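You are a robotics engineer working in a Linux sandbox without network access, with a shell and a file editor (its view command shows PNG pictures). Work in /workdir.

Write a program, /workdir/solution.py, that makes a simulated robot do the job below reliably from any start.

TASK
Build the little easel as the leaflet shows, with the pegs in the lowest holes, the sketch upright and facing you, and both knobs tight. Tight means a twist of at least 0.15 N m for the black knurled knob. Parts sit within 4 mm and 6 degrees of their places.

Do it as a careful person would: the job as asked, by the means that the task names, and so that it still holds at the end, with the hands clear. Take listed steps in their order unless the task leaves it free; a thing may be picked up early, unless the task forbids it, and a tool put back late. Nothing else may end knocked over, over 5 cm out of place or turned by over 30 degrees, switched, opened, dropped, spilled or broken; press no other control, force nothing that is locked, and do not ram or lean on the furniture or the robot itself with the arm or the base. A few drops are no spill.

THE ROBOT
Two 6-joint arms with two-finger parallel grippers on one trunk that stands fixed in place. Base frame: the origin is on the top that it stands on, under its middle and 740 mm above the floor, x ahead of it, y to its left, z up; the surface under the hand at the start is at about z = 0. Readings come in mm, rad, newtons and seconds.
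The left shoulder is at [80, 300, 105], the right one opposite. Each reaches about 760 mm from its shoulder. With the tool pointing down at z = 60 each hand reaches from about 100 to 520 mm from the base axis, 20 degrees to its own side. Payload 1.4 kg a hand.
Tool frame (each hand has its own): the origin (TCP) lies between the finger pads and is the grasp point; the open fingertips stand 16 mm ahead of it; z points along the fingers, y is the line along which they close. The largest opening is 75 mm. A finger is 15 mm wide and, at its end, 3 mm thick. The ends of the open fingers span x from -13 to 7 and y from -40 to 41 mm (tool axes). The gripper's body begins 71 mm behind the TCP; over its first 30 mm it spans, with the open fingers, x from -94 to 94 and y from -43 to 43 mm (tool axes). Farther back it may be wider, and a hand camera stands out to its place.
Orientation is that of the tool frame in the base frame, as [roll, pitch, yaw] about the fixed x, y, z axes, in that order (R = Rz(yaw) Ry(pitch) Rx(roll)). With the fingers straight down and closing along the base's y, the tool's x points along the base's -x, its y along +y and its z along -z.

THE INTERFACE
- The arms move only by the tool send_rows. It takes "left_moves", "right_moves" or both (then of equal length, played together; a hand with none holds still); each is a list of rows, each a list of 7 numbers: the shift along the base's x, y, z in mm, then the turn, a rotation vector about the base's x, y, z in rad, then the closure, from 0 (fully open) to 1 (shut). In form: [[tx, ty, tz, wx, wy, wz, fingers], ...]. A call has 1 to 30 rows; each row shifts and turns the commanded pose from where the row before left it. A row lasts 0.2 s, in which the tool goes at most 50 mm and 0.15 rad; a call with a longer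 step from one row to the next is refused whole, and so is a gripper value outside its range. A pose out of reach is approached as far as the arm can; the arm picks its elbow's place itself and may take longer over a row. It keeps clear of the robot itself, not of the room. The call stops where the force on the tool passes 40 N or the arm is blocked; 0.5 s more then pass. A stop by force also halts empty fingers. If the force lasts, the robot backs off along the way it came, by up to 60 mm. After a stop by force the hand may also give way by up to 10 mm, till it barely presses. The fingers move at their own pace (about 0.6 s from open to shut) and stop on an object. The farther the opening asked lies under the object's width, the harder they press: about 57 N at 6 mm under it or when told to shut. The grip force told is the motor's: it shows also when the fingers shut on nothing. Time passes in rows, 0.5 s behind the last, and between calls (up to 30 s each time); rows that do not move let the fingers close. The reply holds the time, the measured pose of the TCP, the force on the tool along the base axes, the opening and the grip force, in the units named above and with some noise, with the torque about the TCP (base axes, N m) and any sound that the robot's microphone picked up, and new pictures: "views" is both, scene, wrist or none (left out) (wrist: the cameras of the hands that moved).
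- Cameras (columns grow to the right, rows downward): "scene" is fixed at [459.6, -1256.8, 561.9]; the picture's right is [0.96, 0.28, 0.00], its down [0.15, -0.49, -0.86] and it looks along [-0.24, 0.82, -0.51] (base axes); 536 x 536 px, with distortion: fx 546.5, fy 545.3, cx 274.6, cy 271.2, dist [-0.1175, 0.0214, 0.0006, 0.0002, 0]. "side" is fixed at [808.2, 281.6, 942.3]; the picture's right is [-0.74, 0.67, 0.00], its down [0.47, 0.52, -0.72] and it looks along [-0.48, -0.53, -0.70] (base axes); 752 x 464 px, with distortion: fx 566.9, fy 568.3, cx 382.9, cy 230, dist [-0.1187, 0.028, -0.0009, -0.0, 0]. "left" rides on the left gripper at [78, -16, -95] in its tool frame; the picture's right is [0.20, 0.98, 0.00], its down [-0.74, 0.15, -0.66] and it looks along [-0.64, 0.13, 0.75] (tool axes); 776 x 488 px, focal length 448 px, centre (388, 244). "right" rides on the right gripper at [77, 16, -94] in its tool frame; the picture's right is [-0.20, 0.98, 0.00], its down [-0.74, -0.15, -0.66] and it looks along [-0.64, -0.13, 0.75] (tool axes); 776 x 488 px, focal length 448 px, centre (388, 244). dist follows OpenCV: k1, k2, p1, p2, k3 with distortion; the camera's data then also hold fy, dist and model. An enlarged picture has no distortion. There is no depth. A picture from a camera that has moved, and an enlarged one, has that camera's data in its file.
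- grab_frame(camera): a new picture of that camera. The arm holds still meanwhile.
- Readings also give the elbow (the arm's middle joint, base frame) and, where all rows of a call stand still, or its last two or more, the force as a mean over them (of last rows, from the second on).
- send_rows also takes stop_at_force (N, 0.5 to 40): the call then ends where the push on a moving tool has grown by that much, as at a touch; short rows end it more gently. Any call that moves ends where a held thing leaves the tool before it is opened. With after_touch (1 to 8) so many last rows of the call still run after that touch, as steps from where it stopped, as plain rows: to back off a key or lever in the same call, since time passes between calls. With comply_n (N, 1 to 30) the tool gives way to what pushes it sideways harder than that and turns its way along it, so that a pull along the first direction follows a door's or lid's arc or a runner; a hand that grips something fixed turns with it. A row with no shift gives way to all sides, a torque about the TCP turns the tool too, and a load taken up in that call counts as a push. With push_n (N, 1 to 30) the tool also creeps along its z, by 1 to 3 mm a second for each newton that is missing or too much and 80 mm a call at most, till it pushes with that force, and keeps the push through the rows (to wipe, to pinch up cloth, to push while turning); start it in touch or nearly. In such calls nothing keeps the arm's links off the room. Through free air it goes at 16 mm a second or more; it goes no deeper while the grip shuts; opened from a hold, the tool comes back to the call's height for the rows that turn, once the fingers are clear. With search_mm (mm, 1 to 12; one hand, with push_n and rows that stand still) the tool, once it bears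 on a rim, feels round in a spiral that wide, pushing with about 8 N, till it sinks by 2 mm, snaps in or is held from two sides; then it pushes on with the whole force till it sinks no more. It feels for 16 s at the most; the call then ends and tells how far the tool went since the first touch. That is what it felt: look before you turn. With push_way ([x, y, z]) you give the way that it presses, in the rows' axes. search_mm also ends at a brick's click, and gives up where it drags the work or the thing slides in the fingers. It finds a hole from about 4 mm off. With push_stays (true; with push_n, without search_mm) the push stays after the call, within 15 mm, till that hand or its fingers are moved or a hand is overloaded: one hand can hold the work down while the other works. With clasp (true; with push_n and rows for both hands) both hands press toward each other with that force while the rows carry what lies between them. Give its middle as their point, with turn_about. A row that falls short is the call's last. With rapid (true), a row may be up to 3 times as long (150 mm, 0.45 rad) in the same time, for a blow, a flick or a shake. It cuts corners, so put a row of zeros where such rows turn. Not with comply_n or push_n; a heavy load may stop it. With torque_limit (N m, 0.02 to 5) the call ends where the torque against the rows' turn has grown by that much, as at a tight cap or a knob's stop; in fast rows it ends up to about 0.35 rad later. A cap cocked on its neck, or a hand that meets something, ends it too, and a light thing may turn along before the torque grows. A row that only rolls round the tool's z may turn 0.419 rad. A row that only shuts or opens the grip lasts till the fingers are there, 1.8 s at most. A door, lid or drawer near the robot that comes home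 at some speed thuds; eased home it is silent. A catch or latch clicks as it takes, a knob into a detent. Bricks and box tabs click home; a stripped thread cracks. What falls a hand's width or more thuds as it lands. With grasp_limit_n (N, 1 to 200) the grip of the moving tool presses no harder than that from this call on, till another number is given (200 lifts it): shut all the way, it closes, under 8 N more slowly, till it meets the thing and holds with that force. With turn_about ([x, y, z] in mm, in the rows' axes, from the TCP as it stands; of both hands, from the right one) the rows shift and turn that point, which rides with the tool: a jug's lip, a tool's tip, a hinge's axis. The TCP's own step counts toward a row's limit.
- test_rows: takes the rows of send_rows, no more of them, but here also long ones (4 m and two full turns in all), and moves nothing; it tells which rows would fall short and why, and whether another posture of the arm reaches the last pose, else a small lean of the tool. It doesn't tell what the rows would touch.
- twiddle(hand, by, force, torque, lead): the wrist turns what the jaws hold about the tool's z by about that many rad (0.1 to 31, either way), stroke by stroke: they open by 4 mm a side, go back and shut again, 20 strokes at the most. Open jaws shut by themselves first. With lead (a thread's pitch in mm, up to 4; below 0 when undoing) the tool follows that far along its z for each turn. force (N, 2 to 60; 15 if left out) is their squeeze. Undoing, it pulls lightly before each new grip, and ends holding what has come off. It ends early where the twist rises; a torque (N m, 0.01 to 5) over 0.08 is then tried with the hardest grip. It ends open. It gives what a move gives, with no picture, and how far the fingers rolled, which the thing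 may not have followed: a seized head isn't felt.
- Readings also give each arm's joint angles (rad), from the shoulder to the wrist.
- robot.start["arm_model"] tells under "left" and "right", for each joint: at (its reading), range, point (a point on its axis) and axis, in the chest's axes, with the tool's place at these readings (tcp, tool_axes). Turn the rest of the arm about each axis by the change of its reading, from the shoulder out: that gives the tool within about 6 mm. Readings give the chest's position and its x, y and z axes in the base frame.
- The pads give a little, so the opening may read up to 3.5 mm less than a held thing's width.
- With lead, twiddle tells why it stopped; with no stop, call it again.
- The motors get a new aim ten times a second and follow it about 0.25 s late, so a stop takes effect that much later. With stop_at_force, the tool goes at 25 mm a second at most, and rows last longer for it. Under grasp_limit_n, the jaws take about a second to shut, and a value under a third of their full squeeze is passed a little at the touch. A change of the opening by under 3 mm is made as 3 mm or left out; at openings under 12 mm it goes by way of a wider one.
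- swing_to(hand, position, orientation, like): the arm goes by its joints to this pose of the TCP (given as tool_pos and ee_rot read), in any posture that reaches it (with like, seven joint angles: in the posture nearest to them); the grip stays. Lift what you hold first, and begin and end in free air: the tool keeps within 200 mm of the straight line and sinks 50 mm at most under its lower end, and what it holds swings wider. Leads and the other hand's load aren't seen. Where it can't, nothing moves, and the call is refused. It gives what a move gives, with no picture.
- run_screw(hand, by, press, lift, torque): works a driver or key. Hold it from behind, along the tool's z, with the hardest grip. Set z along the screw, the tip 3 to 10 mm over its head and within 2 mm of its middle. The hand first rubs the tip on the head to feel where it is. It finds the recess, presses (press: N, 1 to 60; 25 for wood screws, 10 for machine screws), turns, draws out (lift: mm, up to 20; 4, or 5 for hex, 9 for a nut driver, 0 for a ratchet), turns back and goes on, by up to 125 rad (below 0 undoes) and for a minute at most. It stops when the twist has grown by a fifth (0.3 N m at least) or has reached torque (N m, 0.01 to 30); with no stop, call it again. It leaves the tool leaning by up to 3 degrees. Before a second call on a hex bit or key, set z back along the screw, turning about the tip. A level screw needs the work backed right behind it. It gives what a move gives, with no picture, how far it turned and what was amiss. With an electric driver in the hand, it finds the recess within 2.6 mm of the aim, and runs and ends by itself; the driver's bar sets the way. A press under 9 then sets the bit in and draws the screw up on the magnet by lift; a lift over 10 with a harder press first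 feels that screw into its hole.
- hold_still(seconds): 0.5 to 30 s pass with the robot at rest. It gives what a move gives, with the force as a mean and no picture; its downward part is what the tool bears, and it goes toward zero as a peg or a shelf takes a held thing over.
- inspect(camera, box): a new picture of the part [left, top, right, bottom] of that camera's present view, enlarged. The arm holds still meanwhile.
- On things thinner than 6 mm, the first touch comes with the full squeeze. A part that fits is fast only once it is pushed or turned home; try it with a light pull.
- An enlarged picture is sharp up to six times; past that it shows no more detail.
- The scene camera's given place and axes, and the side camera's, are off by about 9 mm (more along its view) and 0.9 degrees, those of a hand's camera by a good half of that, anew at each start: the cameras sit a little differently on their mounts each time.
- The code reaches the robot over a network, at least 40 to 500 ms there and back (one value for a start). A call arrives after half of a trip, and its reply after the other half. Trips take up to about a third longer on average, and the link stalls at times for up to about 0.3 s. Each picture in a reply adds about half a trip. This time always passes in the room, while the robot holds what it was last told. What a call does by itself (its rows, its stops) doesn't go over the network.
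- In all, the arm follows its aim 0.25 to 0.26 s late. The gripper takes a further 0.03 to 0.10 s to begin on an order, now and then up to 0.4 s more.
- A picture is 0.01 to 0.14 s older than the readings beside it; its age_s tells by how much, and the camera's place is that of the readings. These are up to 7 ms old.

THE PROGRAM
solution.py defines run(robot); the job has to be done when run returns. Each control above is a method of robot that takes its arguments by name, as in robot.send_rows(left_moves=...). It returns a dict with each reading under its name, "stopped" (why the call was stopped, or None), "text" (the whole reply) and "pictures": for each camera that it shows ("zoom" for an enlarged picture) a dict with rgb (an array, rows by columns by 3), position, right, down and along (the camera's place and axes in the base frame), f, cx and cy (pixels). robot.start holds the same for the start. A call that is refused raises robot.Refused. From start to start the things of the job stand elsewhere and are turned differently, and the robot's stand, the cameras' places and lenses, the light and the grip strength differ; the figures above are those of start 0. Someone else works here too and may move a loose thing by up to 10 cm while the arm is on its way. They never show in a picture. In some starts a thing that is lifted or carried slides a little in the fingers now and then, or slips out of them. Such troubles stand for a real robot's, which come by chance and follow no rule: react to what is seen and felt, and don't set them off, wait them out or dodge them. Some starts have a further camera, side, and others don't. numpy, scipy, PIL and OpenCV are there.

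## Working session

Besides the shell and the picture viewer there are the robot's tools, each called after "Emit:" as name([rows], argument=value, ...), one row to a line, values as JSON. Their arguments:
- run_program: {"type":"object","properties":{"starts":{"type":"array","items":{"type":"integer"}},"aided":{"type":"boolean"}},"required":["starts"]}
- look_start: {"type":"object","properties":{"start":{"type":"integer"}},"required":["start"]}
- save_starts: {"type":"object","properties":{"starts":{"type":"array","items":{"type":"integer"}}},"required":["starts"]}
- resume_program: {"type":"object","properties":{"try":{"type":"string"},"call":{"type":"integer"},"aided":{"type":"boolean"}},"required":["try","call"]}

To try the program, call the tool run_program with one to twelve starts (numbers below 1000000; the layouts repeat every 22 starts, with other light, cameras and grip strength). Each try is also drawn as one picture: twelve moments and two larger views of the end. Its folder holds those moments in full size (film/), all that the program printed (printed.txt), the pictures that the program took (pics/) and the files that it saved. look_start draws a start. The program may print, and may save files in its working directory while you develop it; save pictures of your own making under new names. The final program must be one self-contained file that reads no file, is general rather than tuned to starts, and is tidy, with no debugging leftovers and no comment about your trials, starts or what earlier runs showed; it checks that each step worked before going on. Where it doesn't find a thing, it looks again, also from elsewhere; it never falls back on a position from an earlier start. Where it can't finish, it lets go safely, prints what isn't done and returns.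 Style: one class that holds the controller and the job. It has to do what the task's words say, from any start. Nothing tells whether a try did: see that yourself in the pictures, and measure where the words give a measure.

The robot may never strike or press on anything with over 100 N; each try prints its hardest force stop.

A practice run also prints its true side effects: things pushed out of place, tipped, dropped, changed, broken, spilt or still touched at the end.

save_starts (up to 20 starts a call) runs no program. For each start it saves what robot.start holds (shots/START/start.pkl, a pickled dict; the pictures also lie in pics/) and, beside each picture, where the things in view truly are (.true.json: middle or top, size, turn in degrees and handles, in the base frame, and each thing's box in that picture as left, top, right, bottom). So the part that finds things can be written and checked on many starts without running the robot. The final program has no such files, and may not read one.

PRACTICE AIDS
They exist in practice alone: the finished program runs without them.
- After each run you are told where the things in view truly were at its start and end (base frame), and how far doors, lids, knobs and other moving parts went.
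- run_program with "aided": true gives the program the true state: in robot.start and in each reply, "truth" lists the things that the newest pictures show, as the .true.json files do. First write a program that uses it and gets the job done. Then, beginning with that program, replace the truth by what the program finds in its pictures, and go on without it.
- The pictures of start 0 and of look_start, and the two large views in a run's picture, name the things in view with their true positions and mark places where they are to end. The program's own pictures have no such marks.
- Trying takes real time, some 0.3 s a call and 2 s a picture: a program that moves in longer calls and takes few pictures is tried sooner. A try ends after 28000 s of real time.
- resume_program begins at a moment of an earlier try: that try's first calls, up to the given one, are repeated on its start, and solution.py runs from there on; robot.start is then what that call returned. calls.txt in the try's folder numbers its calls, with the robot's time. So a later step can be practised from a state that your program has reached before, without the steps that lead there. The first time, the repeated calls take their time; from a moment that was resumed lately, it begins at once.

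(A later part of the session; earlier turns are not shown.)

```bash
cd /workdir; sed -n 1,400p job.py
```

```text
from itertools import pairwise, product
from core import *


class Job(Core):
    def __init__(self, robot):
        super().__init__(robot)
        self.current = self.spot = self.origin = None
        self.calibrated = self.retrying = False
        self.mends = dict.fromkeys(ORDER, 0)
        self.tight = set()
        self.see_fingers(make_view(robot.start["pictures"]["right"]) | {"camera": "right"})
        self.spread_to(0)

    # ------------------------------------------------------------ finding

    def seek(self, view):
        """Refines the known things from a view, and seeks the lost ones in it."""
        self.orient(view)
        self.study(view, self.known())
        for name in PARTS:
            if name in self.lost and (self.study(view, [name]).get(name, 0) > 0.85 or name not in STOWED and self.find(view, name)):
                del self.lost[name]
            if "holder" in self.lost:
                break

    def survey(self, pan):
        """Looks over the table, stretch by stretch, till nothing is lost."""
        for q in SURVEY[[1, 0, 2, 3, 4]]:
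            q = q + np.radians([pan + heading(self.pose("holder")), 0, 0, 0, 0, 0])
            if self.lost and self.clearance(q, self.obstacles(), self.width, self.carried())[0] > 20:
                self.travel(chain(q)[6], 35)
                self.seek(self.picture("right"))
            if "holder" in self.lost:
                break

    def pursue(self):
        """Looks for lost things round where they were last seen."""
        for name, attempt in product(PARTS, range(3)):
            if self.lost.get(name) is not None and name != "leaflet":
                area = corners(-130, 130, -130, 130, 0, 20) + self.lost[name] * [1, 1, 0]
                self.behold(area, Z + np.r_[self.random.normal(size=2), 0] * attempt / 3)
                if attempt == 2 and name in self.lost:
                    self.lost[name] = None

    def behold(self, points, toward, skip=()):
        """Looks at these points of the room from about that side."""
        self.withdraw()
        self.travel(self.viewpoint(points, toward, skip), 35)
        self.seek(self.picture("right"))

    def calibrate(self):
        """Sees the things from several sides, which shows where the cameras are and how the arm errs."""
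        for camera in list(self.fixed):
            before = self.cover.copy(), dict(self.local)
            view = self.picture(camera, np.r_[self.outline("plinth"), self.outline("holder")])
            self.orient(view)
            shares = self.study(view, self.known())
            if sum(share > 0.75 for share in shares.values()) < max(len(shares) / 2, 2):
                self.cover, self.local = before
                self.fixed.remove(camera)
        for name, angle in (("plinth", 0), ("plinth", 120), ("holder", -60)):
            self.behold(self.outline(name), apply(turn(Z, angle), [0.6, 0, 1]), [name])
        self.calibrated = True

    def regard(self, name):
        """Looks at a part with every camera; gives the shares of its edges that they show."""
        names = self.company(name)
        looks = [self.look(names)] + [self.look(names, camera, self.outline(name)) for camera in self.fixed]
        return [shares[name] for shares in looks if name in shares]

    def confirm(self, name):
        """Looks at a part from up to three sides. It is lost if they show that it is not there."""
        shares = []
        for _ in range(3):
            self.loosen(name, 0.5)
            toward = Z + np.r_[self.random.normal(size=2), 0] * (1 if self.parent[name] else 0.3)
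            self.withdraw()
            self.travel(self.viewpoint(self.outline(name), toward, [name]), 35)
            shares += self.regard(name)
            if max(shares, default=0) > 0.75:
                return
        if max(shares, default=1) < SEEN:
            self.lose(name)

    def lose(self, name):
        self.lost[name] = self.outline(name).mean(0)
        raise Setback(f"the {name} is not where it was")

    def miss(self, looks):
        """Gives up for lost a loose thing that these looks clearly do not show."""
        for name in PARTS:
            best = max((shares[name] for shares in looks if name in shares), default=1)
            if best < 0.4 and self.parent[name] is None and name not in ("holder", "leaflet") and not self.retrying:
                self.lose(name)

    def review(self):
        """Checks with the fixed cameras that the loose things still lie where they did."""
        points = np.concatenate([self.outline(name) for name in ["plinth"] + ORDER])
        self.miss([self.look(self.known(), camera, points) for camera in self.fixed])

    def locate(self):
        """Seeks what is lost, ever less strictly: round where it was, and all over the table."""
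        for pan, self.lenience in ((0, 0), (35, 0), (14, 0.05), (-14, 0.1), (0, 0.16), (45, 0.16)):
            self.pursue()
            if set(self.lost) - {"leaflet"}:
                self.survey(pan)
        self.lost.pop("leaflet", None)
        if self.lost:
            raise Failure(f"nowhere to be seen: {', '.join(self.lost)}")

    # ------------------------------------------------------------ planning

    def mounted(self, name):
        return self.parent[name] == HOSTS[name] and name not in self.lost

    def seat(self, name):
        """Where a part belongs, going by the parts that carry it."""
        if name in BARS:
            level = np.clip(self.pose(name)[2, 3], SEATS[name][2, 3], 225)
            a, b = (apply(self.local[f"upright {i}"], level * Z) for i in (1, 2))
            return self.pose("plinth") @ flat(*(a + b)[:2] / 2, np.degrees(np.arctan2(a[0] - b[0], b[1] - a[1]))) @ SEATS[name]
        T = self.pose(HOSTS[name]) @ inv(SEATS.get(HOSTS[name], np.eye(4))) @ SEATS[name]
        if name in KNOBS:
            return T @ shift(*apply(inv(T) @ self.pose(f"upright {name[-1]}"), 231 * Z)[:2])
        return T

    def options(self, name):
        """A part's grasps in all its alike turns, with their costs."""
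        cost, G = map(np.array, zip(*GRASPS[kind(name)]))
        return np.repeat(cost[:, None], len(alike(name)), axis=1), alike(name) @ G[:, None]

    def pick_strain(self, name, T, G, cost, obstacles):
        """The cost of each grasp for taking a part from this pose, or for putting it there."""
        tool, width = (T @ G).reshape(-1, 4, 4), WIDTHS[kind(name)] + 14
        cost = cost.ravel() + np.where((tool[:, 2, 2] < -0.3) & (np.abs(tool[:, 2, 1]) < 0.3), 0, np.inf)
        poses = np.stack([tool, tool @ shift(z=-45), shift(z=40) @ tool], axis=1)
        if obstacles is not None:
            screens = [planes for solids, _, _ in obstacles for planes in solids]
            top = apply(T, WIRES[kind(name)]).mean(0) + 12 * Z
            cost += sum(4 * behind((poses[:, i] @ MOUNT)[:, :3, 3], top, screens, -8) for i in (0, 1))
        return self.strain(poses, obstacles, width, cost).reshape(G.shape[:-2])

    def seat_strain(self, name, G, cost, plinth):
        """The cost of each grasp for bringing a part to its seat, with the plinth at this pose."""
        placed = {"plinth": plinth} | {other: plinth @ SEATS[other] for other in ORDER[:ORDER.index(name)]}
        seat, lead, width = plinth @ SEATS[name], LEADS[kind(name)], WIDTHS[kind(name)]
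        tool = G.reshape(-1, 4, 4)
        poses = np.stack([seat @ tool, seat @ shift(z=lead.entry + lead.clear + 14) @ tool, seat @ tool @ shift(z=-30)], axis=1)
        return self.strain(poses, self.obstacles([name], placed), width + 8, cost.ravel()).reshape(cost.shape)

    def floor_room(self, name, poses):
        """For each pose of a part, how near it comes to other things on the table, or to the table's edge."""
        others = [self.outline(other) for other in PARTS if not self.rides(other, name)]
        points = np.concatenate(others + [skin(corners(-50, 50, -100, 100, 0, 5) + STAND, 15)])
        local = np.einsum("nji,nmj->nmi", poses[:, :3, :3], points[points[:, 2] < 32] - poses[:, None, :3, 3])
        low, high = WIRES[kind(name)].min(0), WIRES[kind(name)].max(0)
        room = (np.abs(local - (low + high) / 2) - (high - low) / 2).max(2).min(1)
        forward = (inv(self.pose("holder")) @ poses)[:, 0] @ np.c_[corners(*np.c_[low, high].ravel()), np.ones(8)].T
        beyond = forward.max(1) - 320
        return np.minimum(room, np.maximum(30 - beyond / 2, -beyond) if name == "plinth" else 10 - beyond)

    def plan(self, name):
        """How to take a part: the grasp, and its alike turn for the seat or else a spot where to take it anew."""
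        T, (cost, G) = self.pose(name), self.options(name)
        obstacles = self.obstacles([name])
        picks = self.pick_strain(name, T, G, cost, obstacles)
        seats = self.seat_strain(name, G, 0 * cost, self.pose("plinth"))
        way = np.abs(joints(T @ G)[:, :, None] - joints(self.pose("plinth") @ SEATS[name] @ G)[:, None]).sum(-1)
        total = picks[:, :, None] + seats[:, None] + 0.15 * way
        if np.isfinite(total.min()):
            i, a, b = np.unravel_index(total.argmin(), total.shape)
            return G[i, a], G[i, a] @ inv(G[i, b]), None
        first, second = ([i for i in np.argsort(c, axis=None)[:24] if np.isfinite(c.flat[i])] for c in (picks, seats + cost))
        if not first or not second:
            raise Setback(f"no grasp on the {name} suits")
        first, second = ((G.reshape(-1, 4, 4)[index], c.flat[index]) for index, c in ((first, picks), (second, seats + cost)))
        if kind(name) == "brace":
            first = first[0], first[1] + 3 * (first[0][:, :3, 1] @ second[0][0, :3, 1] < 0)
        lying = shift(-T[0, 3], -T[1, 3], -self.outline(name)[:, 2].min()) @ T
        spots = np.array([flat(*STAND[:2], pan) @ flat(reach, 0, yaw) @ lying
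                          for reach in range(220, 501, 30) for pan in range(-78, 71, 8) for yaw in range(0, 360, 15)])
        spots = spots[(inv(self.pose("holder")) @ spots)[:, 0, 3] > 0]
        room = self.floor_room(name, spots)
        spots, rough = spots[room > 18], 50 / room[room > 18]
        rough += (np.linalg.norm(spots[:, :2, 3] - T[:2, 3], axis=1) + np.linalg.norm(spots[:, :2, 3] - self.pose("plinth")[:2, 3], axis=1)) / 400
        base = rough + sum(self.pick_strain(name, spots[:, None] @ g, np.eye(4)[None, None].repeat(len(spots), 0).repeat(len(g), 1),
                                            np.tile(c, (len(spots), 1)), None).min(1) for g, c in (first, second))
        best = np.inf, None, None
        for number, i in enumerate(np.argsort(base)[:400]):
            if base[i] < best[0] - 1 - number / 15:
                down, up = (self.pick_strain(name, spots[i], g, c, obstacles) for g, c in (first, second))
                best = min(best, (rough[i] + down.min() + up.min(), first[0][down.argmin()], spots[i]), key=lambda item: item[0])
        if best[1] is None:
            raise Setback(f"there is no spot to take the {name} anew")
        return best[1], np.eye(4), best[2]

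    # ------------------------------------------------------------ taking and leaving

    def company(self, name, T=None):
        """A part, after the big things near it that help to place it in a picture."""
        at = (self.pose(name) if T is None else T)[:3, 3]
        near = [other for other in ("plinth", "holder", "upright 1", "upright 2", "ledge", "sketch", "clamp", "rail")
                if other != name and other not in self.lost and np.linalg.norm(self.outline(other) - at, axis=1).min() < 130]
        return near + [name]

    def expect(self, name, names, needed=SEEN):
        """Looks at things, among them a part that has to be where it is thought to be."""
        shares = self.look(names)
        if shares.get(name, 1) < needed:
            if self.parent[name] is None:
                self.lose(name)
            raise Setback(f"the {name} does not show as it should")
        self.miss([shares])

    def reach(self, name, G, width, spare=14):
        """Brings the open fingers round a part."""
        goal = self.pose(name) @ G
        mm, degrees = gap(self.pose("hand"), goal)
        if mm < 45 and self.pose("hand")[:3, 1] @ goal[:3, 1] > 0.98 and self.width > width + 3:
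            self.aim = self.reading
            self.follow([between(self.pose("hand"), goal, share) for share in np.linspace(0, 1, int(max(mm, degrees) / 5) + 2)[1:]])
            self.look(self.company(name))
        else:
            self.withdraw()
            self.spread_to(width + spare)
            self.travel(shift(z=15) @ goal @ shift(z=-45))
            self.expect(name, self.known(), SEEN if self.retrying or self.parent[name] else 0.75)
            self.go(self.pose(name) @ G @ shift(z=-22))
            self.expect(name, self.company(name))
            if spare < 10:
                self.settle(self.pose(name) @ G @ shift(z=-12), 0.9, 4)
            self.go(self.pose(name) @ G, 8)
        self.settle(self.pose(name) @ G, 1.3)

    def shut(self, name, width):
        if not -4.5 < self.grip(0, 25 if width == WIDTHS["trough"] else 200) - width < 2:
            raise Setback(f"the fingers missed the {name}")

    def take(self, name, G, turned):
        """Takes a part, which then lies between the pads, and lifts it."""
        self.reach(name, G, WIDTHS[kind(name)])
        self.shut(name, WIDTHS[kind(name)])
        self.attach(name, "hand")
        A = adjoint(G) * spread([0.5, 2, 0.5], [1.5, 1, 1.5])
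        self.cover[self.slot[name], self.slot[name]] += A @ A.T
        A = adjoint(inv(G))
        self.absorb("hand", name, inv(G), A.T @ np.diag(spread([30, 0.3, 30], [0.5, 30, 0.5]) ** -2) @ A)
        self.attach(name, "hand", turned)
        self.origin = self.pose(name)
        if not self.engaged(name):
            self.go(shift(z=40) @ self.pose("hand"), 10)

    def holding(self, name, T):
        """The tool's pose that has the held part at this pose."""
        return T @ inv(self.local[name])

    def check_hold(self, name, slip):
        """Allows for a slip of the held part."""
        if self.width < WIDTHS[kind(name)] - 4.5:
            raise Setback(f"the {name} has slipped out")
        self.loosen(name, slip)

    def withdraw(self):
        """Draws the open fingers back if they are near anything."""
        if self.clearance(self.angles(), self.obstacles(), self.width)[0] < 9:
            self.go(self.pose("hand") @ shift(z=-35))

    def put_down(self, name, spot):
        self.travel(self.holding(name, shift(z=25) @ spot))
        self.check_hold(name, 0.25)
        self.miss([self.look(self.known())])
        self.go(self.holding(name, shift(z=3) @ spot))
        self.settle(self.holding(name, shift(z=3) @ spot), 1.5, 1)
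        self.follow([self.holding(name, shift(z=-2) @ spot)], 3)
        T = self.pose(name)
        self.relax()
        self.grip(WIDTHS[kind(name)] + 10)
        self.lay(name, shift(*(T - spot)[:2, 3]) @ spot, 2, 2)
        self.look(self.company(name))

    def fetch(self, name):
        """Gets a part into the hand so that it can be brought to its seat."""
        for _ in range(3):
            if self.parent[name] != "hand":
                G, turned, self.spot = self.plan(name)
                self.take(name, G, turned)
            if self.spot is None:
                return
            self.put_down(name, self.spot)
        raise Setback(f"the {name} cannot be taken as its seat needs")

    # ------------------------------------------------------------ fitting

    def off_seat(self, name):
        d = untwist(inv(self.seat(name)) @ self.pose(name))
        return np.r_[d[:3], np.degrees(d[3:])]

    def engaged(self, name):
        """Whether a part has found its way in."""
        off, lead = self.off_seat(name), LEADS[kind(name)]
        return -8 < off[2] < lead.entry - (lead.rise + depth_of(lead)) / 2 and np.hypot(*off[:2]) < 4

    def sits(self, name):
        off = self.off_seat(name)
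        return off[2] < (2 if kind(name) == "peg" else 2.8) and np.hypot(*off[:2]) < 3.5 and np.hypot(*off[3:5]) < 6

    def look_at_seat(self, name, all_round=False, slip=0.05):
        """Looks at the held part and at where it goes, with the hand's camera or with all."""
        top = self.seat(name) @ shift(z=np.clip(self.off_seat(name)[2], 0, LEADS[kind(name)].entry))
        points = np.r_[apply(top, corners(-30, 30, -30, 30, -50, 30)), self.outline(name)]
        self.check_hold(name, slip)
        names = self.company(name, top)
        looks = [self.look(names)]
        if all_round or min(looks[0].values(), default=0) < SEEN:
            looks += [self.look(names, camera, points) for camera in self.fixed]
        for carrier in ("plinth", "hand"):
            if max([shares[other] for shares in looks for other in shares if self.rides(other, carrier)], default=1) < SEEN:
                raise Setback(f"the {name} and the easel do not show as they should")

    def hover(self, name, pose):
        """Brings the held part to a pose, seen from its seat, by what the cameras show."""
        tip = self.local[name][:3, 3]
        self.go(self.holding(name, self.seat(name) @ pose), 10)
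        for number in range(3):
            self.settle(self.holding(name, self.seat(name) @ pose), 1.0, 2, tip)
            self.look_at_seat(name, number == 0)
            miss = (inv(self.seat(name)) @ self.pose(name) - pose)[:3, 3]
            self.log("hover", name, miss)
            if np.linalg.norm(miss * [1, 1, 0.6]) < 1.5:
                break
        self.settle(self.holding(name, self.seat(name) @ pose), 1.0, 1, tip)

    def lead(self, name, way, pace):
        """Moves the held part along a way like that of lead_in, and allows for what its touch may have shifted."""
        seat = self.seat(name)
        self.follow([pressing(self.holding(name, seat @ pose), apply(seat @ pose, point), -seat[:3, 2], depth)
                     for pose, depth, point in way], pace)
        self.jolt()

    def jolt(self):
        """Allows for what a touch may have shifted on the easel."""
        self.loosen("plinth", 0.15)
        for other in self.load("plinth"):
            self.loosen(other, 0.1 if kind(other) in ("trough", "brace", "plinth") else 0.4)
        self.bind()

    def bind(self):
        """Takes in that the uprights run through the holes of the bars that are on."""
        for (name, (height, play)), (number, y) in product(BARS.items(), enumerate(POSTS, 1)):
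            if self.mounted(name):
                T, hole = self.relation(f"upright {number}", name)[0], np.array([0, y, height])
                A = adjoint(frame(-hole))[:2] / play
                self.absorb(f"upright {number}", name, shift(*-apply(T, hole)[:2]) @ T, A.T @ A)

    def push_home(self, name):
        """Pushes a part that has found its way in down to its seat, wiggling it where it sticks."""
        before, stalls = np.inf, 0
        floor = shift(z=9 * (name == "clamp" and not self.mends[name]))
        for _ in range(12):
            now = inv(self.seat(name) @ floor) @ self.pose(name)
            left = now[2, 3]
            stalls += left > before - 2
            if left < 1.4 + 0.6 * stalls or stalls > 3:
                break
            before, goal = left, frame(now[:3, 3] * max(1 - LEADS[kind(name)].stroke / left, 0))
            wiggle, way = 0.7 * stalls + (kind(name) == "peg"), []
            for share in np.arange(1, 13) / 12:
                aside = wiggle * (share < 1) * np.array([np.cos(4 * np.pi * share), np.sin(4 * np.pi * share)])
                pose = frame(between(now, goal, share)[:3, 3], between(now, goal, min(3 * share, 1))[:3, :3])
                way.append((floor @ shift(*aside) @ pose, 2 * (stalls > 0 or pose[2, 3] < 0.5), np.zeros(3)))
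            self.relax()
            self.lead(name, way, 6)
            self.look_at_seat(name, kind(name) == "ledge", 0.15)
            self.log("pushed", name, self.off_seat(name))

    def insert(self, name):
        """Leads the held part into its seat."""
        lead = LEADS[kind(name)]
        ways = [lead_in(name, (x, y)) for x in lead.sides for y in WAYS]
        tools = self.seat(name) @ np.array([[way[0][0], way[-3][0]] for way in ways]) @ inv(self.local[name])
        cost = self.strain(tools, self.obstacles(), self.width)
        if not np.isfinite(cost.min()):
            cost = self.strain(tools)
        if not np.isfinite(cost.min()) and kind(name) not in ("peg", "sketch"):
            self.spot = self.origin
            raise Setback(f"the {name} lies askew in the fingers")
        if lead.rise:
            cost += [20 * (way[0][2] @ inv(self.local[name])[:3, 2] < 0) for way in ways]
        ways = [ways[i] for i in np.argsort(cost) if cost[i] <= cost.min() + 10]
        self.log("ways", cost)
        above = self.seat(name) @ shift(z=lead.clear + 14) @ ways[0][0][0]
        self.travel(self.holding(name, above))
        self.look_at_seat(name, True, 0.25)
        if lead.clear:
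            self.settle(self.holding(name, self.seat(name) @ shift(z=lead.clear + 8) @ ways[0][0][0]), 2, 2, self.local[name][:3, 3])
        for attempt in range(8):
            aside = shift(*self.random.normal(size=2) * min(attempt / 3, 1))
            way = [(aside @ pose, depth, point) for pose, depth, point in ways[attempt % len(ways)]]
            self.hover(name, way[0][0])
```

```bash
cd /workdir; sed -n 400,780p job.py
```

```text
            self.hover(name, way[0][0])
            self.lead(name, way[1:], 2.5)
            self.look_at_seat(name, bool(lead.rise), 0.15)
            self.log("led in", name, self.off_seat(name))
            if self.engaged(name):
                return
            self.relax()
            self.follow([self.holding(name, self.seat(name) @ shift(z=lead.entry + 5))], 6)
        raise Setback(f"the {name} does not go in")

    def release(self, name):
        """Lets go of a part in its seat and sees whether it stays there."""
        left = max(self.off_seat(name)[2], 0)
        T = inv(self.pose(HOSTS[name])) @ self.seat(name) @ shift(z=left / 2)
        if kind(name) != "peg":
            self.relax()
        self.grip(WIDTHS[kind(name)] + 10)
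        self.believe(name, HOSTS[name], T, spread([1, 1, 2 + left / 2], 1.5))
        self.jolt()
        self.go(self.pose("hand") @ shift(z=-40))
        if max(self.regard(name), default=0) < 0.75:
            self.confirm(name)

    def mount_part(self, name):
        self.fetch(name)
        if name in KNOBS:
            span, start = self.sweep(name, inv(self.local[name]))
            self.attach(name, "hand", turn(Z, -start))
        if not self.engaged(name):
            self.insert(name)
        self.push_home(name)
        if not self.engaged(name):
            raise Setback(f"the {name} has come out again")
        if name in KNOBS:
            self.swing(name, inv(self.local[name]), 0, -span, 8)
        self.release(name)

    def mend(self, name):
        """Has a second look at a part that seems not to sit right, and helps it home."""
        self.confirm(name)
        if self.sits(name):
            return
        self.mends[name] += 1
        self.log("MEND", name, self.off_seat(name))
        if kind(name) == "peg":
            self.nudge(name, 55 * Z, -Z, self.off_seat(name)[2] + 1)
        elif name == "clamp" and self.mends[name] != 3:
            beside = apply(self.relation("clamp", "sketch")[0], 100 * Z)[0] - 19
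            way = -X * np.copysign(1, beside) * (-1 if self.mends[name] == 2 and abs(beside) < 1.5 else 1)
            self.nudge("sketch", 15 * Y + 58 * Z - 3 * way, way, 3.2 + 0.58 * abs(beside))
            self.loosen(name)
        else:
            return self.mount_part(name)
        self.regard(name)

    def poke(self, name, point, way, end=None):
        """The tool's pose on a part for pushing a point of it along a way, and on to a pose, with the shut fingers."""
        T = self.pose(name)
        R = Rotation.random(12000, random_state=self.random).as_matrix()
        R = R[R[:, :, 2] @ way > (0.57 if kind(name) == "peg" else 0.34)]
        tips = R @ corners(-7, 4.5, -3.3, 3.3, 16, 16).T
        ahead = way @ tips
        weight = np.exp(ahead - ahead.max(1, keepdims=True))
        touch = (tips * weight[:, None]).sum(2) / weight.sum(1, keepdims=True)
        G = np.tile(np.eye(4), (len(R), 1, 1))
        G[:, :3] = np.concatenate([R, (point - touch - np.outer(ahead.max(1) - touch @ way, way))[:, :, None]], axis=2)
        poses = np.stack([T @ frame(6 * way) @ G, T @ frame(-10 * way) @ G @ shift(z=-25)], axis=1)
        cost = 2 * (1 - R[:, :, 2] @ way) + 0.15 * np.abs(joints(T @ G) - self.angles()).sum(1)
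        if end is not None:
            poses = np.stack([poses[:, 1], T @ G], axis=1)
            cost = self.strain((end @ G)[:, None], cost=cost)
        best = np.argsort(self.strain(poses, cost=cost))[:150]
        cost = self.strain(poses[best], self.obstacles([name]), 0, cost[best])
        if end is not None:
            cost = self.strain((end @ G[best])[:, None], self.obstacles([name], self.carrying(end)), 0, cost)
        if not np.isfinite(cost.min()):
            raise Setback(f"the fingertips cannot get at the {name}")
        return G[best[cost.argmin()]]

    def approach(self, name, G, way):
        """Brings the shut fingertips to just short of their place on a part."""
        self.withdraw()
        self.spread_to(0)
        self.travel(self.pose(name) @ frame(-10 * way) @ G @ shift(z=-25))
        self.look(self.company(name))
        self.go(self.pose(name) @ frame(-6 * way) @ G, 10)
        self.settle(self.pose(name) @ frame(-6 * way) @ G, 2, 1, 16 * Z)

    def nudge(self, name, point, way, depth):
        """Pushes a point of a part that far along a way, both given in the part's axes."""
        G = self.poke(name, point, way)
        self.approach(name, G, way)
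        T = self.pose(name)
        self.follow([T @ G, pressing(T @ frame(depth * way) @ G, apply(T, point), T[:3, :3] @ way, 2)], 2.5)
        self.follow([T @ frame(-10 * way) @ G @ shift(z=-25)], 10)
        self.jolt()
        self.loosen(name)

    # ------------------------------------------------------------ the knobs
    # The wrist cannot point straight down this high, so it swings round the knob's axis instead of rolling.

    def sweep(self, name, G):
        """The widest swing round a knob that the tool can make in a grasp: how wide, and where it starts."""
        angles = np.arange(0, 360, 4)
        q = joints(np.array([[self.seat(name) @ turn(Z, angle) @ shift(z=up) @ G for up in (-THREAD, 5)] for angle in angles]))
        free = (self.clearance(q[:, 0], self.obstacles([name]), 42, far=8.0) > 3.5) & (self.slack(q).min(1) > 5)
        length, last = max((np.argmin(np.r_[np.roll(free[::-1], -i), False]), -i) for i in range(len(free)))
        if length < 6:
            raise Setback(f"the wrist cannot turn the {name}")
        return 4 * (length - 1), angles[last - 1]

    def swing(self, name, G, start, end, pace, **options):
        """Swings the tool round a knob's axis, from one angle to another, once the fingers are where they are to be."""
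        T = self.seat(name) @ shift(z=self.off_seat(name)[2])
        angles = np.linspace(start, end, int(abs(end - start) / pace) + 2)
        return self.send([self.aim] + [self.as_read(T @ turn(Z, angle) @ G) for angle in angles[1:]], 21, 1, **options)

    def stroke(self, name, G, start, end, pace):
        """Grips a knob and turns it; tells whether it resisted."""
        before = self.pose("rail")
        self.spread_to(0)
        stopped = self.swing(name, G, start, end, pace, torque_limit=0.22)["stopped"]
        if not -4.5 < self.width - WIDTHS["knob"] < 2:
            raise Setback(f"the fingers missed the {name}")
        self.local[name] = self.local[name] @ shift(z=(end - start) / 360 * (self.off_seat(name)[2] > -THREAD))
        self.loosen(name, 0.2)
        self.log("stroke", name, start, end, stopped, round(self.off_seat(name)[2] + THREAD, 2))
        if stopped or pace < 8:
            A = adjoint(self.relation("plinth", name)[0])[:, 5] * 0.12
            self.cover[self.slot["plinth"], self.slot["plinth"]] += np.outer(A, A)
            self.jolt()
            self.look(self.company(name))
        return bool(stopped) or wrap(heading(before) - heading(self.pose("rail"))) > 6

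    def tighten(self, name):
        """Turns a knob in strokes till it lies on the rail and has resisted twice running."""
        self.current, resisted = name, 0
        for number in range(48):
            if number == 0 or resisted:
                (span, start), G = max(((self.sweep(name, G), G) for G in TWISTS), key=lambda item: item[0][0] - 15 * item[1][2, 2])
            if number % 4 == 0 or resisted:
                self.reach(name, inv(self.pose(name)) @ self.seat(name) @ shift(z=self.off_seat(name)[2]) @ turn(Z, start) @ G, 30)
            near = self.off_seat(name)[2] + THREAD < 1.3
            for first, last in pairwise(np.linspace(start, start - span, 4 if near else 2)):
                stopped = self.stroke(name, G, first, last, 4 if near else 8)
                if stopped:
                    break
            resisted = resisted + 1 if stopped and first == start else int(stopped)
            self.spread_to(42)
            if stopped:
                self.send([self.aim, self.reading @ shift(z=-35)], 15)
            else:
                self.swing(name, G, start - span, start, 8)
            if resisted > (1 if near else 3):
                return self.tight.add(name)
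        raise Setback(f"the {name} does not get tight")

    # ------------------------------------------------------------ turning the easel

    def carrying(self, T):
        """Where the easel's parts are if its plinth has this pose."""
        return {name: T @ self.relation("plinth", name)[0] for name in self.load("plinth")}

    def work_pose(self, names, front):
        """Where the plinth is to stand for these parts, with its front at about this angle to the arm."""
        now = self.pose("plinth")
        goals = []
        for reach in range(280, 391, 15):
            for pan in range(-32, 60, 4):
                x, y = (flat(*STAND[:2], pan) @ shift(reach))[:2, 3]
                goals += [(abs(reach - 340) / 50 + abs(more) / 8 + np.hypot(x - now[0, 3], y - now[1, 3]) / 100,
                           x, y, pan + front + more) for more in (-6, 0, 6)]
        goals = np.array(goals)
        poses = np.array([flat(*goal[1:]) for goal in goals])
        cost = goals[:, 0] + 50 / self.floor_room("plinth", poses).clip(0.1)
        best = np.inf, None
        for i in np.argsort(cost)[:90]:
            if cost[i] < best[0] - 2.2 * len(names):
                grasps = [(name, *self.options(name)) for name in names]
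                strain = min(cost for _, _, cost in self.holds(poses[i])) / 2
                if np.isfinite(strain):
                    strain += sum(self.seat_strain(name, G, c, poses[i]).min() for name, c, G in grasps)
                best = min(best, (cost[i] + strain, goals[i, 1:]), key=lambda item: item[0])
        if best[1] is None:
            raise Setback("there is no room to turn the easel")
        return best[1]

    def ways_to(self, goal):
        """Rows of poses that take the plinth to a place and heading, each with a cost that grows near other things."""
        now = self.pose("plinth")
        start = np.array([*now[:2, 3], goal[2] + wrap(heading(now) - goal[2] - 60) + 60])
        share, ways = np.linspace(0, 1, 21)[:, None], []
        for attempt in range(60):
            aside = self.random.normal(size=3) * [1, 1, 0.3] * np.sqrt(attempt) * 7
            way = np.array([flat(*pose) for pose in start + share * (goal - start) + 4 * share * (1 - share) * aside])
            least = (self.floor_room("plinth", way) + 30 * (1 - share[:, 0]) ** 8).min()
            ways.append((0.6 * max(18 - least, 0) + np.abs(aside).sum() / 60, way))
        return sorted(ways, key=lambda item: item[0])

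    def haul(self, goal):
        """The part to hold, the grasp and the poses that take the easel as far toward a goal as one hold can."""
        best = np.inf, None
        for number, (rough, way) in enumerate(self.ways_to(goal)):
            if rough + number / 6 - 14 < best[0] and rough < 25:
                worst = 0
                for step, T in enumerate(way[::4]):
                    holds = self.holds(T)
                    worst = np.maximum(worst, [cost for _, _, cost in holds])
                    if not np.isfinite(worst.min()):
                        break
                    if step:
                        best = min(best, (rough + worst.min() - 4 * step, (*holds[worst.argmin()][:2], way[:4 * step + 1])),
                                   key=lambda item: item[0])
        return best[1]

    def holds(self, T):
        """The ways to hold the easel with its plinth at this pose: the part held, the grasp and its cost."""
        holds = []
        for name in [name for name in ORDER[1:3] if self.mounted(name)] or ["plinth"]:
            width, spare, grasps = HANDLES[kind(name)]
            cost, G = map(np.array, zip(*grasps))
            placed = self.carrying(T)
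            poses = np.stack([placed[name] @ G, placed[name] @ G @ shift(z=-40)], axis=1)
            holds += zip([name] * len(G), G, self.strain(poses, self.obstacles([name], placed), width + spare, cost))
        return holds

    def slide(self, goal):
        """Slides the easel, in as many holds as it takes, to a place and heading."""
        for _ in range(5):
            mm, degrees = gap(self.pose("plinth"), flat(*goal))
            haul = (mm > 18 or degrees > 5) and self.haul(goal)
            if not haul:
                return
            name, G, way = haul
            width, spare, _ = HANDLES[kind(name)]
            self.log("slide", name, len(way), goal, G[:3, 3])
            self.reach(name, G, width, spare)
            self.shut(name, width)
            self.attach("plinth", "hand")
            self.follow([self.holding("plinth", T) for T in way[1:]], 10)
            lag = inv(self.pose("plinth")) @ way[-1]
            self.follow([self.holding("plinth", way[-1] @ between(np.eye(4), lag, 0.8))], 8)
            T = self.pose("plinth")
            self.relax()
            self.grip(width + spare)
            self.believe("plinth", None, flat(*T[:2, 3], heading(T)), spread([5, 5, 0.3], [0.1, 0.1, 3]))
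            self.go(self.pose("hand") @ shift(z=-45))
            self.look(["plinth"] + self.company("plinth")[:-1])

    def askew(self, T):
        """By how many degrees, clockwise, a plinth at this pose has to turn to face the robot."""
        return wrap(heading(T) - np.degrees(np.arctan2(-T[1, 3], -T[0, 3])) - 140) + 140

    def face_robot(self):
        """Swivels the easel by pushes on its plinth's corners till it faces the robot."""
        for _ in range(10):
            T = self.pose("plinth")
            if self.askew(T) < 10:
                return
            options = []
            for (point, way, pivot), angle in product(SHOVES, range(10, 61, 10)):
                poses = np.array([T @ about(pivot, turn(Z, -part)) for part in np.linspace(0, angle, angle // 5 + 1)])
                room = self.floor_room("plinth", poses)
                cost = (abs(self.askew(poses[-1])) + 3 * np.clip(35 - room[2:], 0, None).max()
                        + abs(np.linalg.norm(poses[-1, :3, 3] - STAND) - 340) / 4)
                if room.min() > min(room[0] - 4, 12):
                    options.append((cost, np.array(point), way, poses))
            for _, point, way, poses in sorted(options, key=lambda option: option[0]):
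                try:
                    G = self.poke("plinth", point, way, poses[-1])
                    break
                except Setback:
                    continue
            else:
                break
            self.log("shove", point, len(poses), self.askew(T))
            self.approach("plinth", G, way)
            poses = self.pose("plinth") @ inv(T) @ poses
            self.follow([pose @ frame(3 * way) @ G for pose in poses] + [poses[-1] @ frame(-12 * way) @ G @ shift(z=-40)], 11)
            self.believe("plinth", None, poses[-1], spread([8, 8, 0.3], [0.1, 0.1, 4]))
            self.look(self.load("plinth"), "scene", self.outline("plinth"))
            self.look(self.load("plinth"))
        raise Setback("the easel does not come round to face the robot")

    # ------------------------------------------------------------ the whole job

    def make_room(self, name):
        """Slides the easel to where the arm can fit this part and those that follow."""
        names, front = next(stage for stage in STAGES if name in stage[0])
        T, (cost, G) = self.pose("plinth"), self.options(name)
        angle = wrap(heading(T) - np.degrees(np.arctan2(*(T[:3, 3] - STAND)[1::-1])) - front)
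        if name == names[0] and front and abs(angle) > 12 or not np.isfinite(self.seat_strain(name, G, cost, T).min()):
            self.review()
            self.slide(self.work_pose(names[names.index(name):], front))

    def secure(self, name):
        """Mounts a part unless it is on, and sees to it that it sits."""
        self.current = name
        if not self.mounted(name):
            if not self.load():
                self.make_room(name)
            self.mount_part(name)
            self.retrying = False
        for _ in range(4):
            if not self.sits(name) and self.mends[name] < 4:
                self.mend(name)

    def work(self):
        """Goes through all that is not done yet."""
        self.locate()
        if not self.calibrated:
            self.calibrate()
        for name in ORDER:
            self.secure(name)
        self.face_robot()
        for name in KNOBS:
            if name not in self.tight:
                self.tighten(name)
        self.face_robot()
        self.jolt()
        for side in (1, -1):
            self.behold(np.r_[self.outline("plinth"), self.outline("rail")], self.pose("plinth")[:3, :3] @ [1, side, 1], self.load("plinth"))
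        for name in ORDER:
            self.secure(name)

    def recover(self):
        """Gets the hand clear after a setback and finds out how things stand."""
        self.retrying = True
        self.send([], 1)
        for name in self.load()[:1]:
            if name == "plinth":
                T = self.pose(name)
                self.grip(self.width + 8)
                self.lay(name, flat(*T[:2, 3], heading(T)), 8, 5)
            elif self.width < WIDTHS[kind(name)] - 4.5:
                self.lost[name] = self.outline(name).mean(0)
                self.believe(name, HOSTS[name], inv(self.pose(HOSTS[name])) @ self.seat(name), spread([2, 2, 5], 2))
            elif self.engaged(name):
                return self.release(name)
            else:
                self.loosen(name)
                self.go(shift(z=20) @ self.pose("hand") @ shift(z=-10))
        if not self.load():
            self.grip(min(self.width + 8, 75))
            self.withdraw()
            self.spread_to(0)
        self.locate()
        self.jolt()
        self.confirm("plinth")
        if self.current and not self.load():
            self.confirm(self.current)

    def undone(self):
        return ([f"the {name} is not in its place" for name in ORDER if not (self.mounted(name) and self.sits(name))]
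                + [f"the {name} is not tight" for name in KNOBS if name not in self.tight]
                + ["the sketch does not face the robot"] * bool(abs(self.askew(self.pose("plinth"))) > 40))

    def retreat(self):
        """Puts back what the hand holds, and takes the hand away from the work."""
        for name in self.load()[:1]:
            self.put_down(name, self.origin)
        self.withdraw()
        self.travel(chain(SURVEY[0])[6], 35)

    def run(self):
        for attempt in range(16):
            try:
                if attempt:
                    self.recover()
                self.work()
                break
            except (Setback, self.robot.Refused) as setback:
                print(f"setback: {setback}")
            except Failure as failure:
                print(failure)
                break
        try:
            self.retreat()
        except (Setback, self.robot.Refused) as setback:
            print(f"setback: {setback}")
        print("; ".join(self.undone()) or "the easel is built")
```

```bash
cd /workdir; cat devk.py ck.py sm.sh ov.py ed.py fkall.sh fk2.py
```

```text
import sys,os,pickle,signal,time,copy
from core import *
from show import draw
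np.set_printoptions(precision=2,suppress=True,linewidth=200)
def watchdog(sec):
    def h(*a): print('WATCHDOG'); raise SystemExit('watchdog')
    signal.signal(signal.SIGALRM,h); signal.alarm(sec)
class Proxy:
    """Counts and logs calls, keeps the newest truth."""
    def __init__(s,robot,n=0):
        s._r=robot; s.start=robot.start; s.Refused=robot.Refused; s.n=n; s.truth={}; s.t0=time.time(); s.time=robot.start.get('time_s',0)
        s.f=open('log.txt','w'); s.raw=open('raw.pkl','wb'); s.spent={}; s.take(robot.start)
    def take(s,r):
        if r.get('truth'): s.last_truth=r['truth']
    def log(s,*a): print(*a,file=s.f,flush=True)
    def __getattr__(s,name):
        fn=getattr(s._r,name)
        def call(**kw):
            t0=time.time(); r=fn(**kw); s.n+=1; s.take(r); s.time=r.get('time_s',s.time); s.last=r; s.spent[name]=s.spent.get(name,0)+time.time()-t0
            pickle.dump((s.n,name,kw,{k:v for k,v in r.items() if k not in('pictures','truth','text')}),s.raw); s.raw.flush()
            if name=='send_rows':
                for h in ['right']:
                    if h+'_moves' in kw:
                        m=np.array(kw[h+'_moves']); o={k:(np.round(v,2).tolist() if not isinstance(v,(str,bool)) else v) for k,v in kw.items() if 'moves' not in k}
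                        s.log(f'#{s.n} t{s.time:.0f} {h[0]} {len(m)}r',m[:,:3].sum(0).round(1),np.degrees(m[:,3:6].sum(0)).round(1),'c%.2f'%m[-1,6],o or '','->',np.array(r[h+'_tool_pos']),'F',np.array(r[h+'_force']),'T',np.array(r[h+'_ft_torque']),'w',r[h+'_gripper_width'],'g',r[h+'_grasp_force'],r['stopped'] or '')
                extra=[l for l in r['text'].split('\n') if not l.startswith(('left_','right_','time_s','chest','left joints','right joints')) and l.strip()]
                if extra: s.log('   TEXT',' | '.join(extra)[:400])
            else: s.log(f'#{s.n}',name,kw)
            return r
        return call
TRUE={'easel plinth':'plinth','easel upright':'upright','easel brace':'brace','ledge peg':'peg','dust trough':'trough','easel ledge':'ledge','cornfield sketch':'sketch','dark clamp bar':'clamp','easel top rail':'rail','black knurled knob':'knob'}
def centre(k):
    w=WIRES[k]; c=(w.min(0)+w.max(0))/2
    if k=='plinth': c[2]=14
    return c
def true_poses(things):
    out={};cnt={}
    for t in things:
        k=TRUE.get(t['name'])
        if k in(None,'brace','peg'): continue
        c=t['centre']; T=flat(c[0],c[1],t['yaw']-90)
        if k=='upright': T=T@LYING
        else: T=T@shift(-centre(k)[0])
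        if k=='sketch': k='holder'
        if k in('upright','knob'): cnt[k]=cnt.get(k,0)+1; k=f'{k} {cnt[k]}'
        out[k]=T
    return out
class DevMix:
    def trace(s,view,name,found):
        T=s.relation(view['camera'],name)[0]; k=kind(name)
        d=untwist(inv(T@frame(centre(k)))@found['pose']@frame(centre(k)))
        s.robot.log(f"   see {view['camera']} {name}: share {found['share']:.2f} n {found['pieces']} odds {found.get('odds',0):.1f} d",d[:3].round(1),np.degrees(d[3:]).round(1))
        os.makedirs('obs',exist_ok=True)
        if 'im' not in view: view['im']=view['rgb'].copy(); view['id']=f"{s.robot.n:04d}_{view['camera']}"; cv2.imwrite(f"obs/{view['id']}.png",view['rgb'][:,:,::-1])
        H=s.relation(view['camera'],name)[1]
        with open('obs/obs.pkl','ab') as f: pickle.dump(dict(id=view['id'],f=view['f'],centre=view['centre'],pose=view['pose'],name=name,guess=T,cover=H@s.cover@H.T,found=found,parent=s.parent[name],screens=[p.astype('f4') for p in s.screens(view['camera'],[name])]),f)
        draw(view,[(SHAPES[k],found['pose'],s.screens(view['camera'],[name]))],view['im'],(255,0,0) if found['share']>.55 else (255,255,0))
        os.makedirs('ov',exist_ok=True); cv2.imwrite(f"ov/{s.robot.n:04d}_{view['camera']}.jpg",view['im'][:,:,::-1])
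    def log(s,*a): s.robot.log(*a)
    def say(s,*a): print(*a); s.robot.log('==',*a)
    def from_truth(s):
        for k,T in true_poses(s.robot.last_truth).items(): s.believe(k,None,T,spread([3,3,.3],[.1,.1,2])); s.lost.pop(k)
    def check(s,names=None):
        """true places in the true plinth's frame, and the estimates' errors there"""
        out=[]; P=s.pose('plinth'); pl=[t for t in s.robot.last_truth if t['name']=='easel plinth']
        Q=true_poses(pl)['plinth'] if pl else P
        for n in names or s.known():
            k=kind(n); c=apply(s.pose(n),centre(k)); ts=[t for t in s.robot.last_truth if TRUE.get(t['name'])==k]
            if ts:
                t=min(ts,key=lambda t:np.linalg.norm(c-t['centre'])); loc=apply(inv(Q),t['centre'])
                out.append(f"{n} err{(c-t['centre']).round(1)}" if n=='plinth' else f"{n} TRUE{loc.round(1)} err{(apply(inv(P),c)-loc).round(1)} yaw{wrap(t['yaw']-90-heading(Q)):.0f} tilt{t['tilt']}")
        s.say('; '.join(out))
    def save(s,tag):
        d={k:v for k,v in s.__dict__.items() if k!='robot'}
        pickle.dump((s.robot.n,d),open(f'ck_{tag}.pkl','wb')); s.say(f'CK {tag} call {s.robot.n} t {s.robot.time:.0f} real {time.time()-s.robot.t0:.0f} '+' '.join(f'{k[:4]} {v:.0f}' for k,v in s.robot.spent.items()))
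    @classmethod
    def restore(cls,robot,path):
        n,d=pickle.load(open(path,'rb')); s=cls.__new__(cls); s.__dict__.update(d); s.robot=Proxy(robot,n); s.note(robot.start); return s

def observations(run):
    out=[];views={}
    with open(f'{run}/obs/obs.pkl','rb') as f:
        while f.peek(1): out.append(pickle.load(f)|{'run':run})
    return out
def view_of(o):
    C=o['pose']; return make_view(dict(rgb=cv2.imread(f"{o['run']}/obs/{o['id']}.png")[:,:,::-1],f=o['f'],cx=o['centre'][0]+.5,cy=o['centre'][1]+.5,position=C[:3,3],right=C[:3,0],down=C[:3,1],along=C[:3,2]))
import sys; args=sys.argv[1:]; sys.argv=sys.argv[:1]
from fake import *
import drv
from job import *
os.chdir('/tmp/fk')
def ck(run,tag):
    n,d=pickle.load(open(f'/workdir/runs/{run}/ck_{tag}.pkl','rb')); b=drv.B.__new__(drv.B); b.__dict__.update(d)
    f=Fake(0); f.T['right']=b.reading; b.robot=Proxy(f); return b
def raw(run):
    out={}
    with open(f'/workdir/runs/{run}/raw.pkl','rb') as f:
        while f.peek(1): r=pickle.load(f); out[r[0]]=r[1:]
    return out
def reading(r): return frame(r['right_tool_pos'],Rotation.from_euler('xyz',r['right_ee_rot']).as_matrix())
def nearest(b,q,skip,width):
    out=[]
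    F=chain(q)
    for n in PARTS:
        if n in skip or b.rides(n,'hand'): continue
        sol=moved(SHAPES[kind(n)]['solids'],b.pose(n))
        for i,(link,side,_,pts) in enumerate(ARM):
            P=apply(F[link],pts+Y*side*width/2); d=min((s[:,:3]@P.T-s[:,3:]).max(0).min() for s in sol); out.append((round(d,1),n,i))
    return sorted(out)[:4]
#!/bin/bash
grep -n "^SAY\|^== [a-z]\|^slide\|MEND\|^shove\|^stroke\|^led in" runs/$1/log.txt | sed -E 's/ +/ /g; s/\[ /[/g; s/\[.secure.*//' | cut -c1-${2:-110}
import sys,glob,cv2
from show import grid
run=sys.argv[1]; a,b=int(sys.argv[2]),int(sys.argv[3]); cols=int(sys.argv[4]) if len(sys.argv)>4 else 3
fs=[f for f in sorted(glob.glob(f'/workdir/runs/{run}/ov/*.jpg')) if a<=int(f.split('/')[-1][:4])<=b]
if len(sys.argv)>5: fs=[f for f in fs if any(k in f.split('/')[-1] for k in sys.argv[5].split(','))]
grid([cv2.imread(f)[:,:,::-1] for f in fs],cols,scale=min(1,1560/776/cols),labels=[f.split('/')[-1][:-4] for f in fs]); print(len(fs))
def sub(f,a,b):
    s=open(f).read(); assert s.count(a)==1,(f,s.count(a),a); open(f,'w').write(s.replace(a,b))
def swap(f,start,end,new):
    """replace from the line starting with `start` up to (not including) the one starting with `end`"""
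    s=open(f).read(); assert s.count(start)==1,(f,start,s.count(start)); i=s.index(start); j=s.index(end,i+len(start)) if end else len(s)
    open(f,'w').write(s[:i]+new+s[j:])
#!/bin/bash
cd /workdir; a=""; b=""; i=0
for k in "$@"; do if (( i++ % 2 )); then a="$a $k"; else b="$b $k"; fi; done
(python3 fk2.py $a > /tmp/a.txt 2>&1 & python3 fk2.py $b > /tmp/b.txt 2>&1; wait); cat /tmp/a.txt /tmp/b.txt | grep -v "^calls\|is built"
"""Offline run with perfect seeing and gripping."""
from fake import *
import job,drv,traceback
J=job.Job
TRUTH=pickle.load(open('/workdir/truth.pkl','rb'))
J.study=lambda s,view,names:{n:1 for n in names}
J.orient=lambda s,v:None
def shut(s,name,w): s.grip(w)
J.shut=shut
def locate(s):
    if s.lost:
        s.robot.last_truth=TRUTH[int(k)%22]; s.from_truth(); assert list(s.lost)==['leaflet'],s.lost; s.lost.clear(); H=s.pose('holder'); s.lay('leaflet',H@flat(-240,-625,0) if abs(heading(H))<20 else flat(295,-582,45),5,2)
J.locate=locate
def stroke(s,name,G,start,end,pace,old=J.stroke):
    s.spread_to(30); s.spread_to=lambda w:None
    try: old(s,name,G,start,end,pace)
    finally: del s.spread_to
    return s.off_seat(name)[2]<-6.4
J.stroke=stroke
DevMix.check=lambda s,n=None:None
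DevMix.save=lambda s,t:s.log('CK',t,s.robot._r.rows,s.robot._r.pics,'%.0f'%(time.time()-s.robot.t0))
for k in sys.argv[1:]:
    os.makedirs(f'/tmp/fk/{k}',exist_ok=True); os.chdir(f'/tmp/fk/{k}')
    f=Fake(int(k)); t=time.time(); drv.LIMIT=500; drv.run(f)
    print('start',k,'rows',f.rows,'pics',f.pics,'cpu %.0f'%(time.time()-t),flush=True)
```

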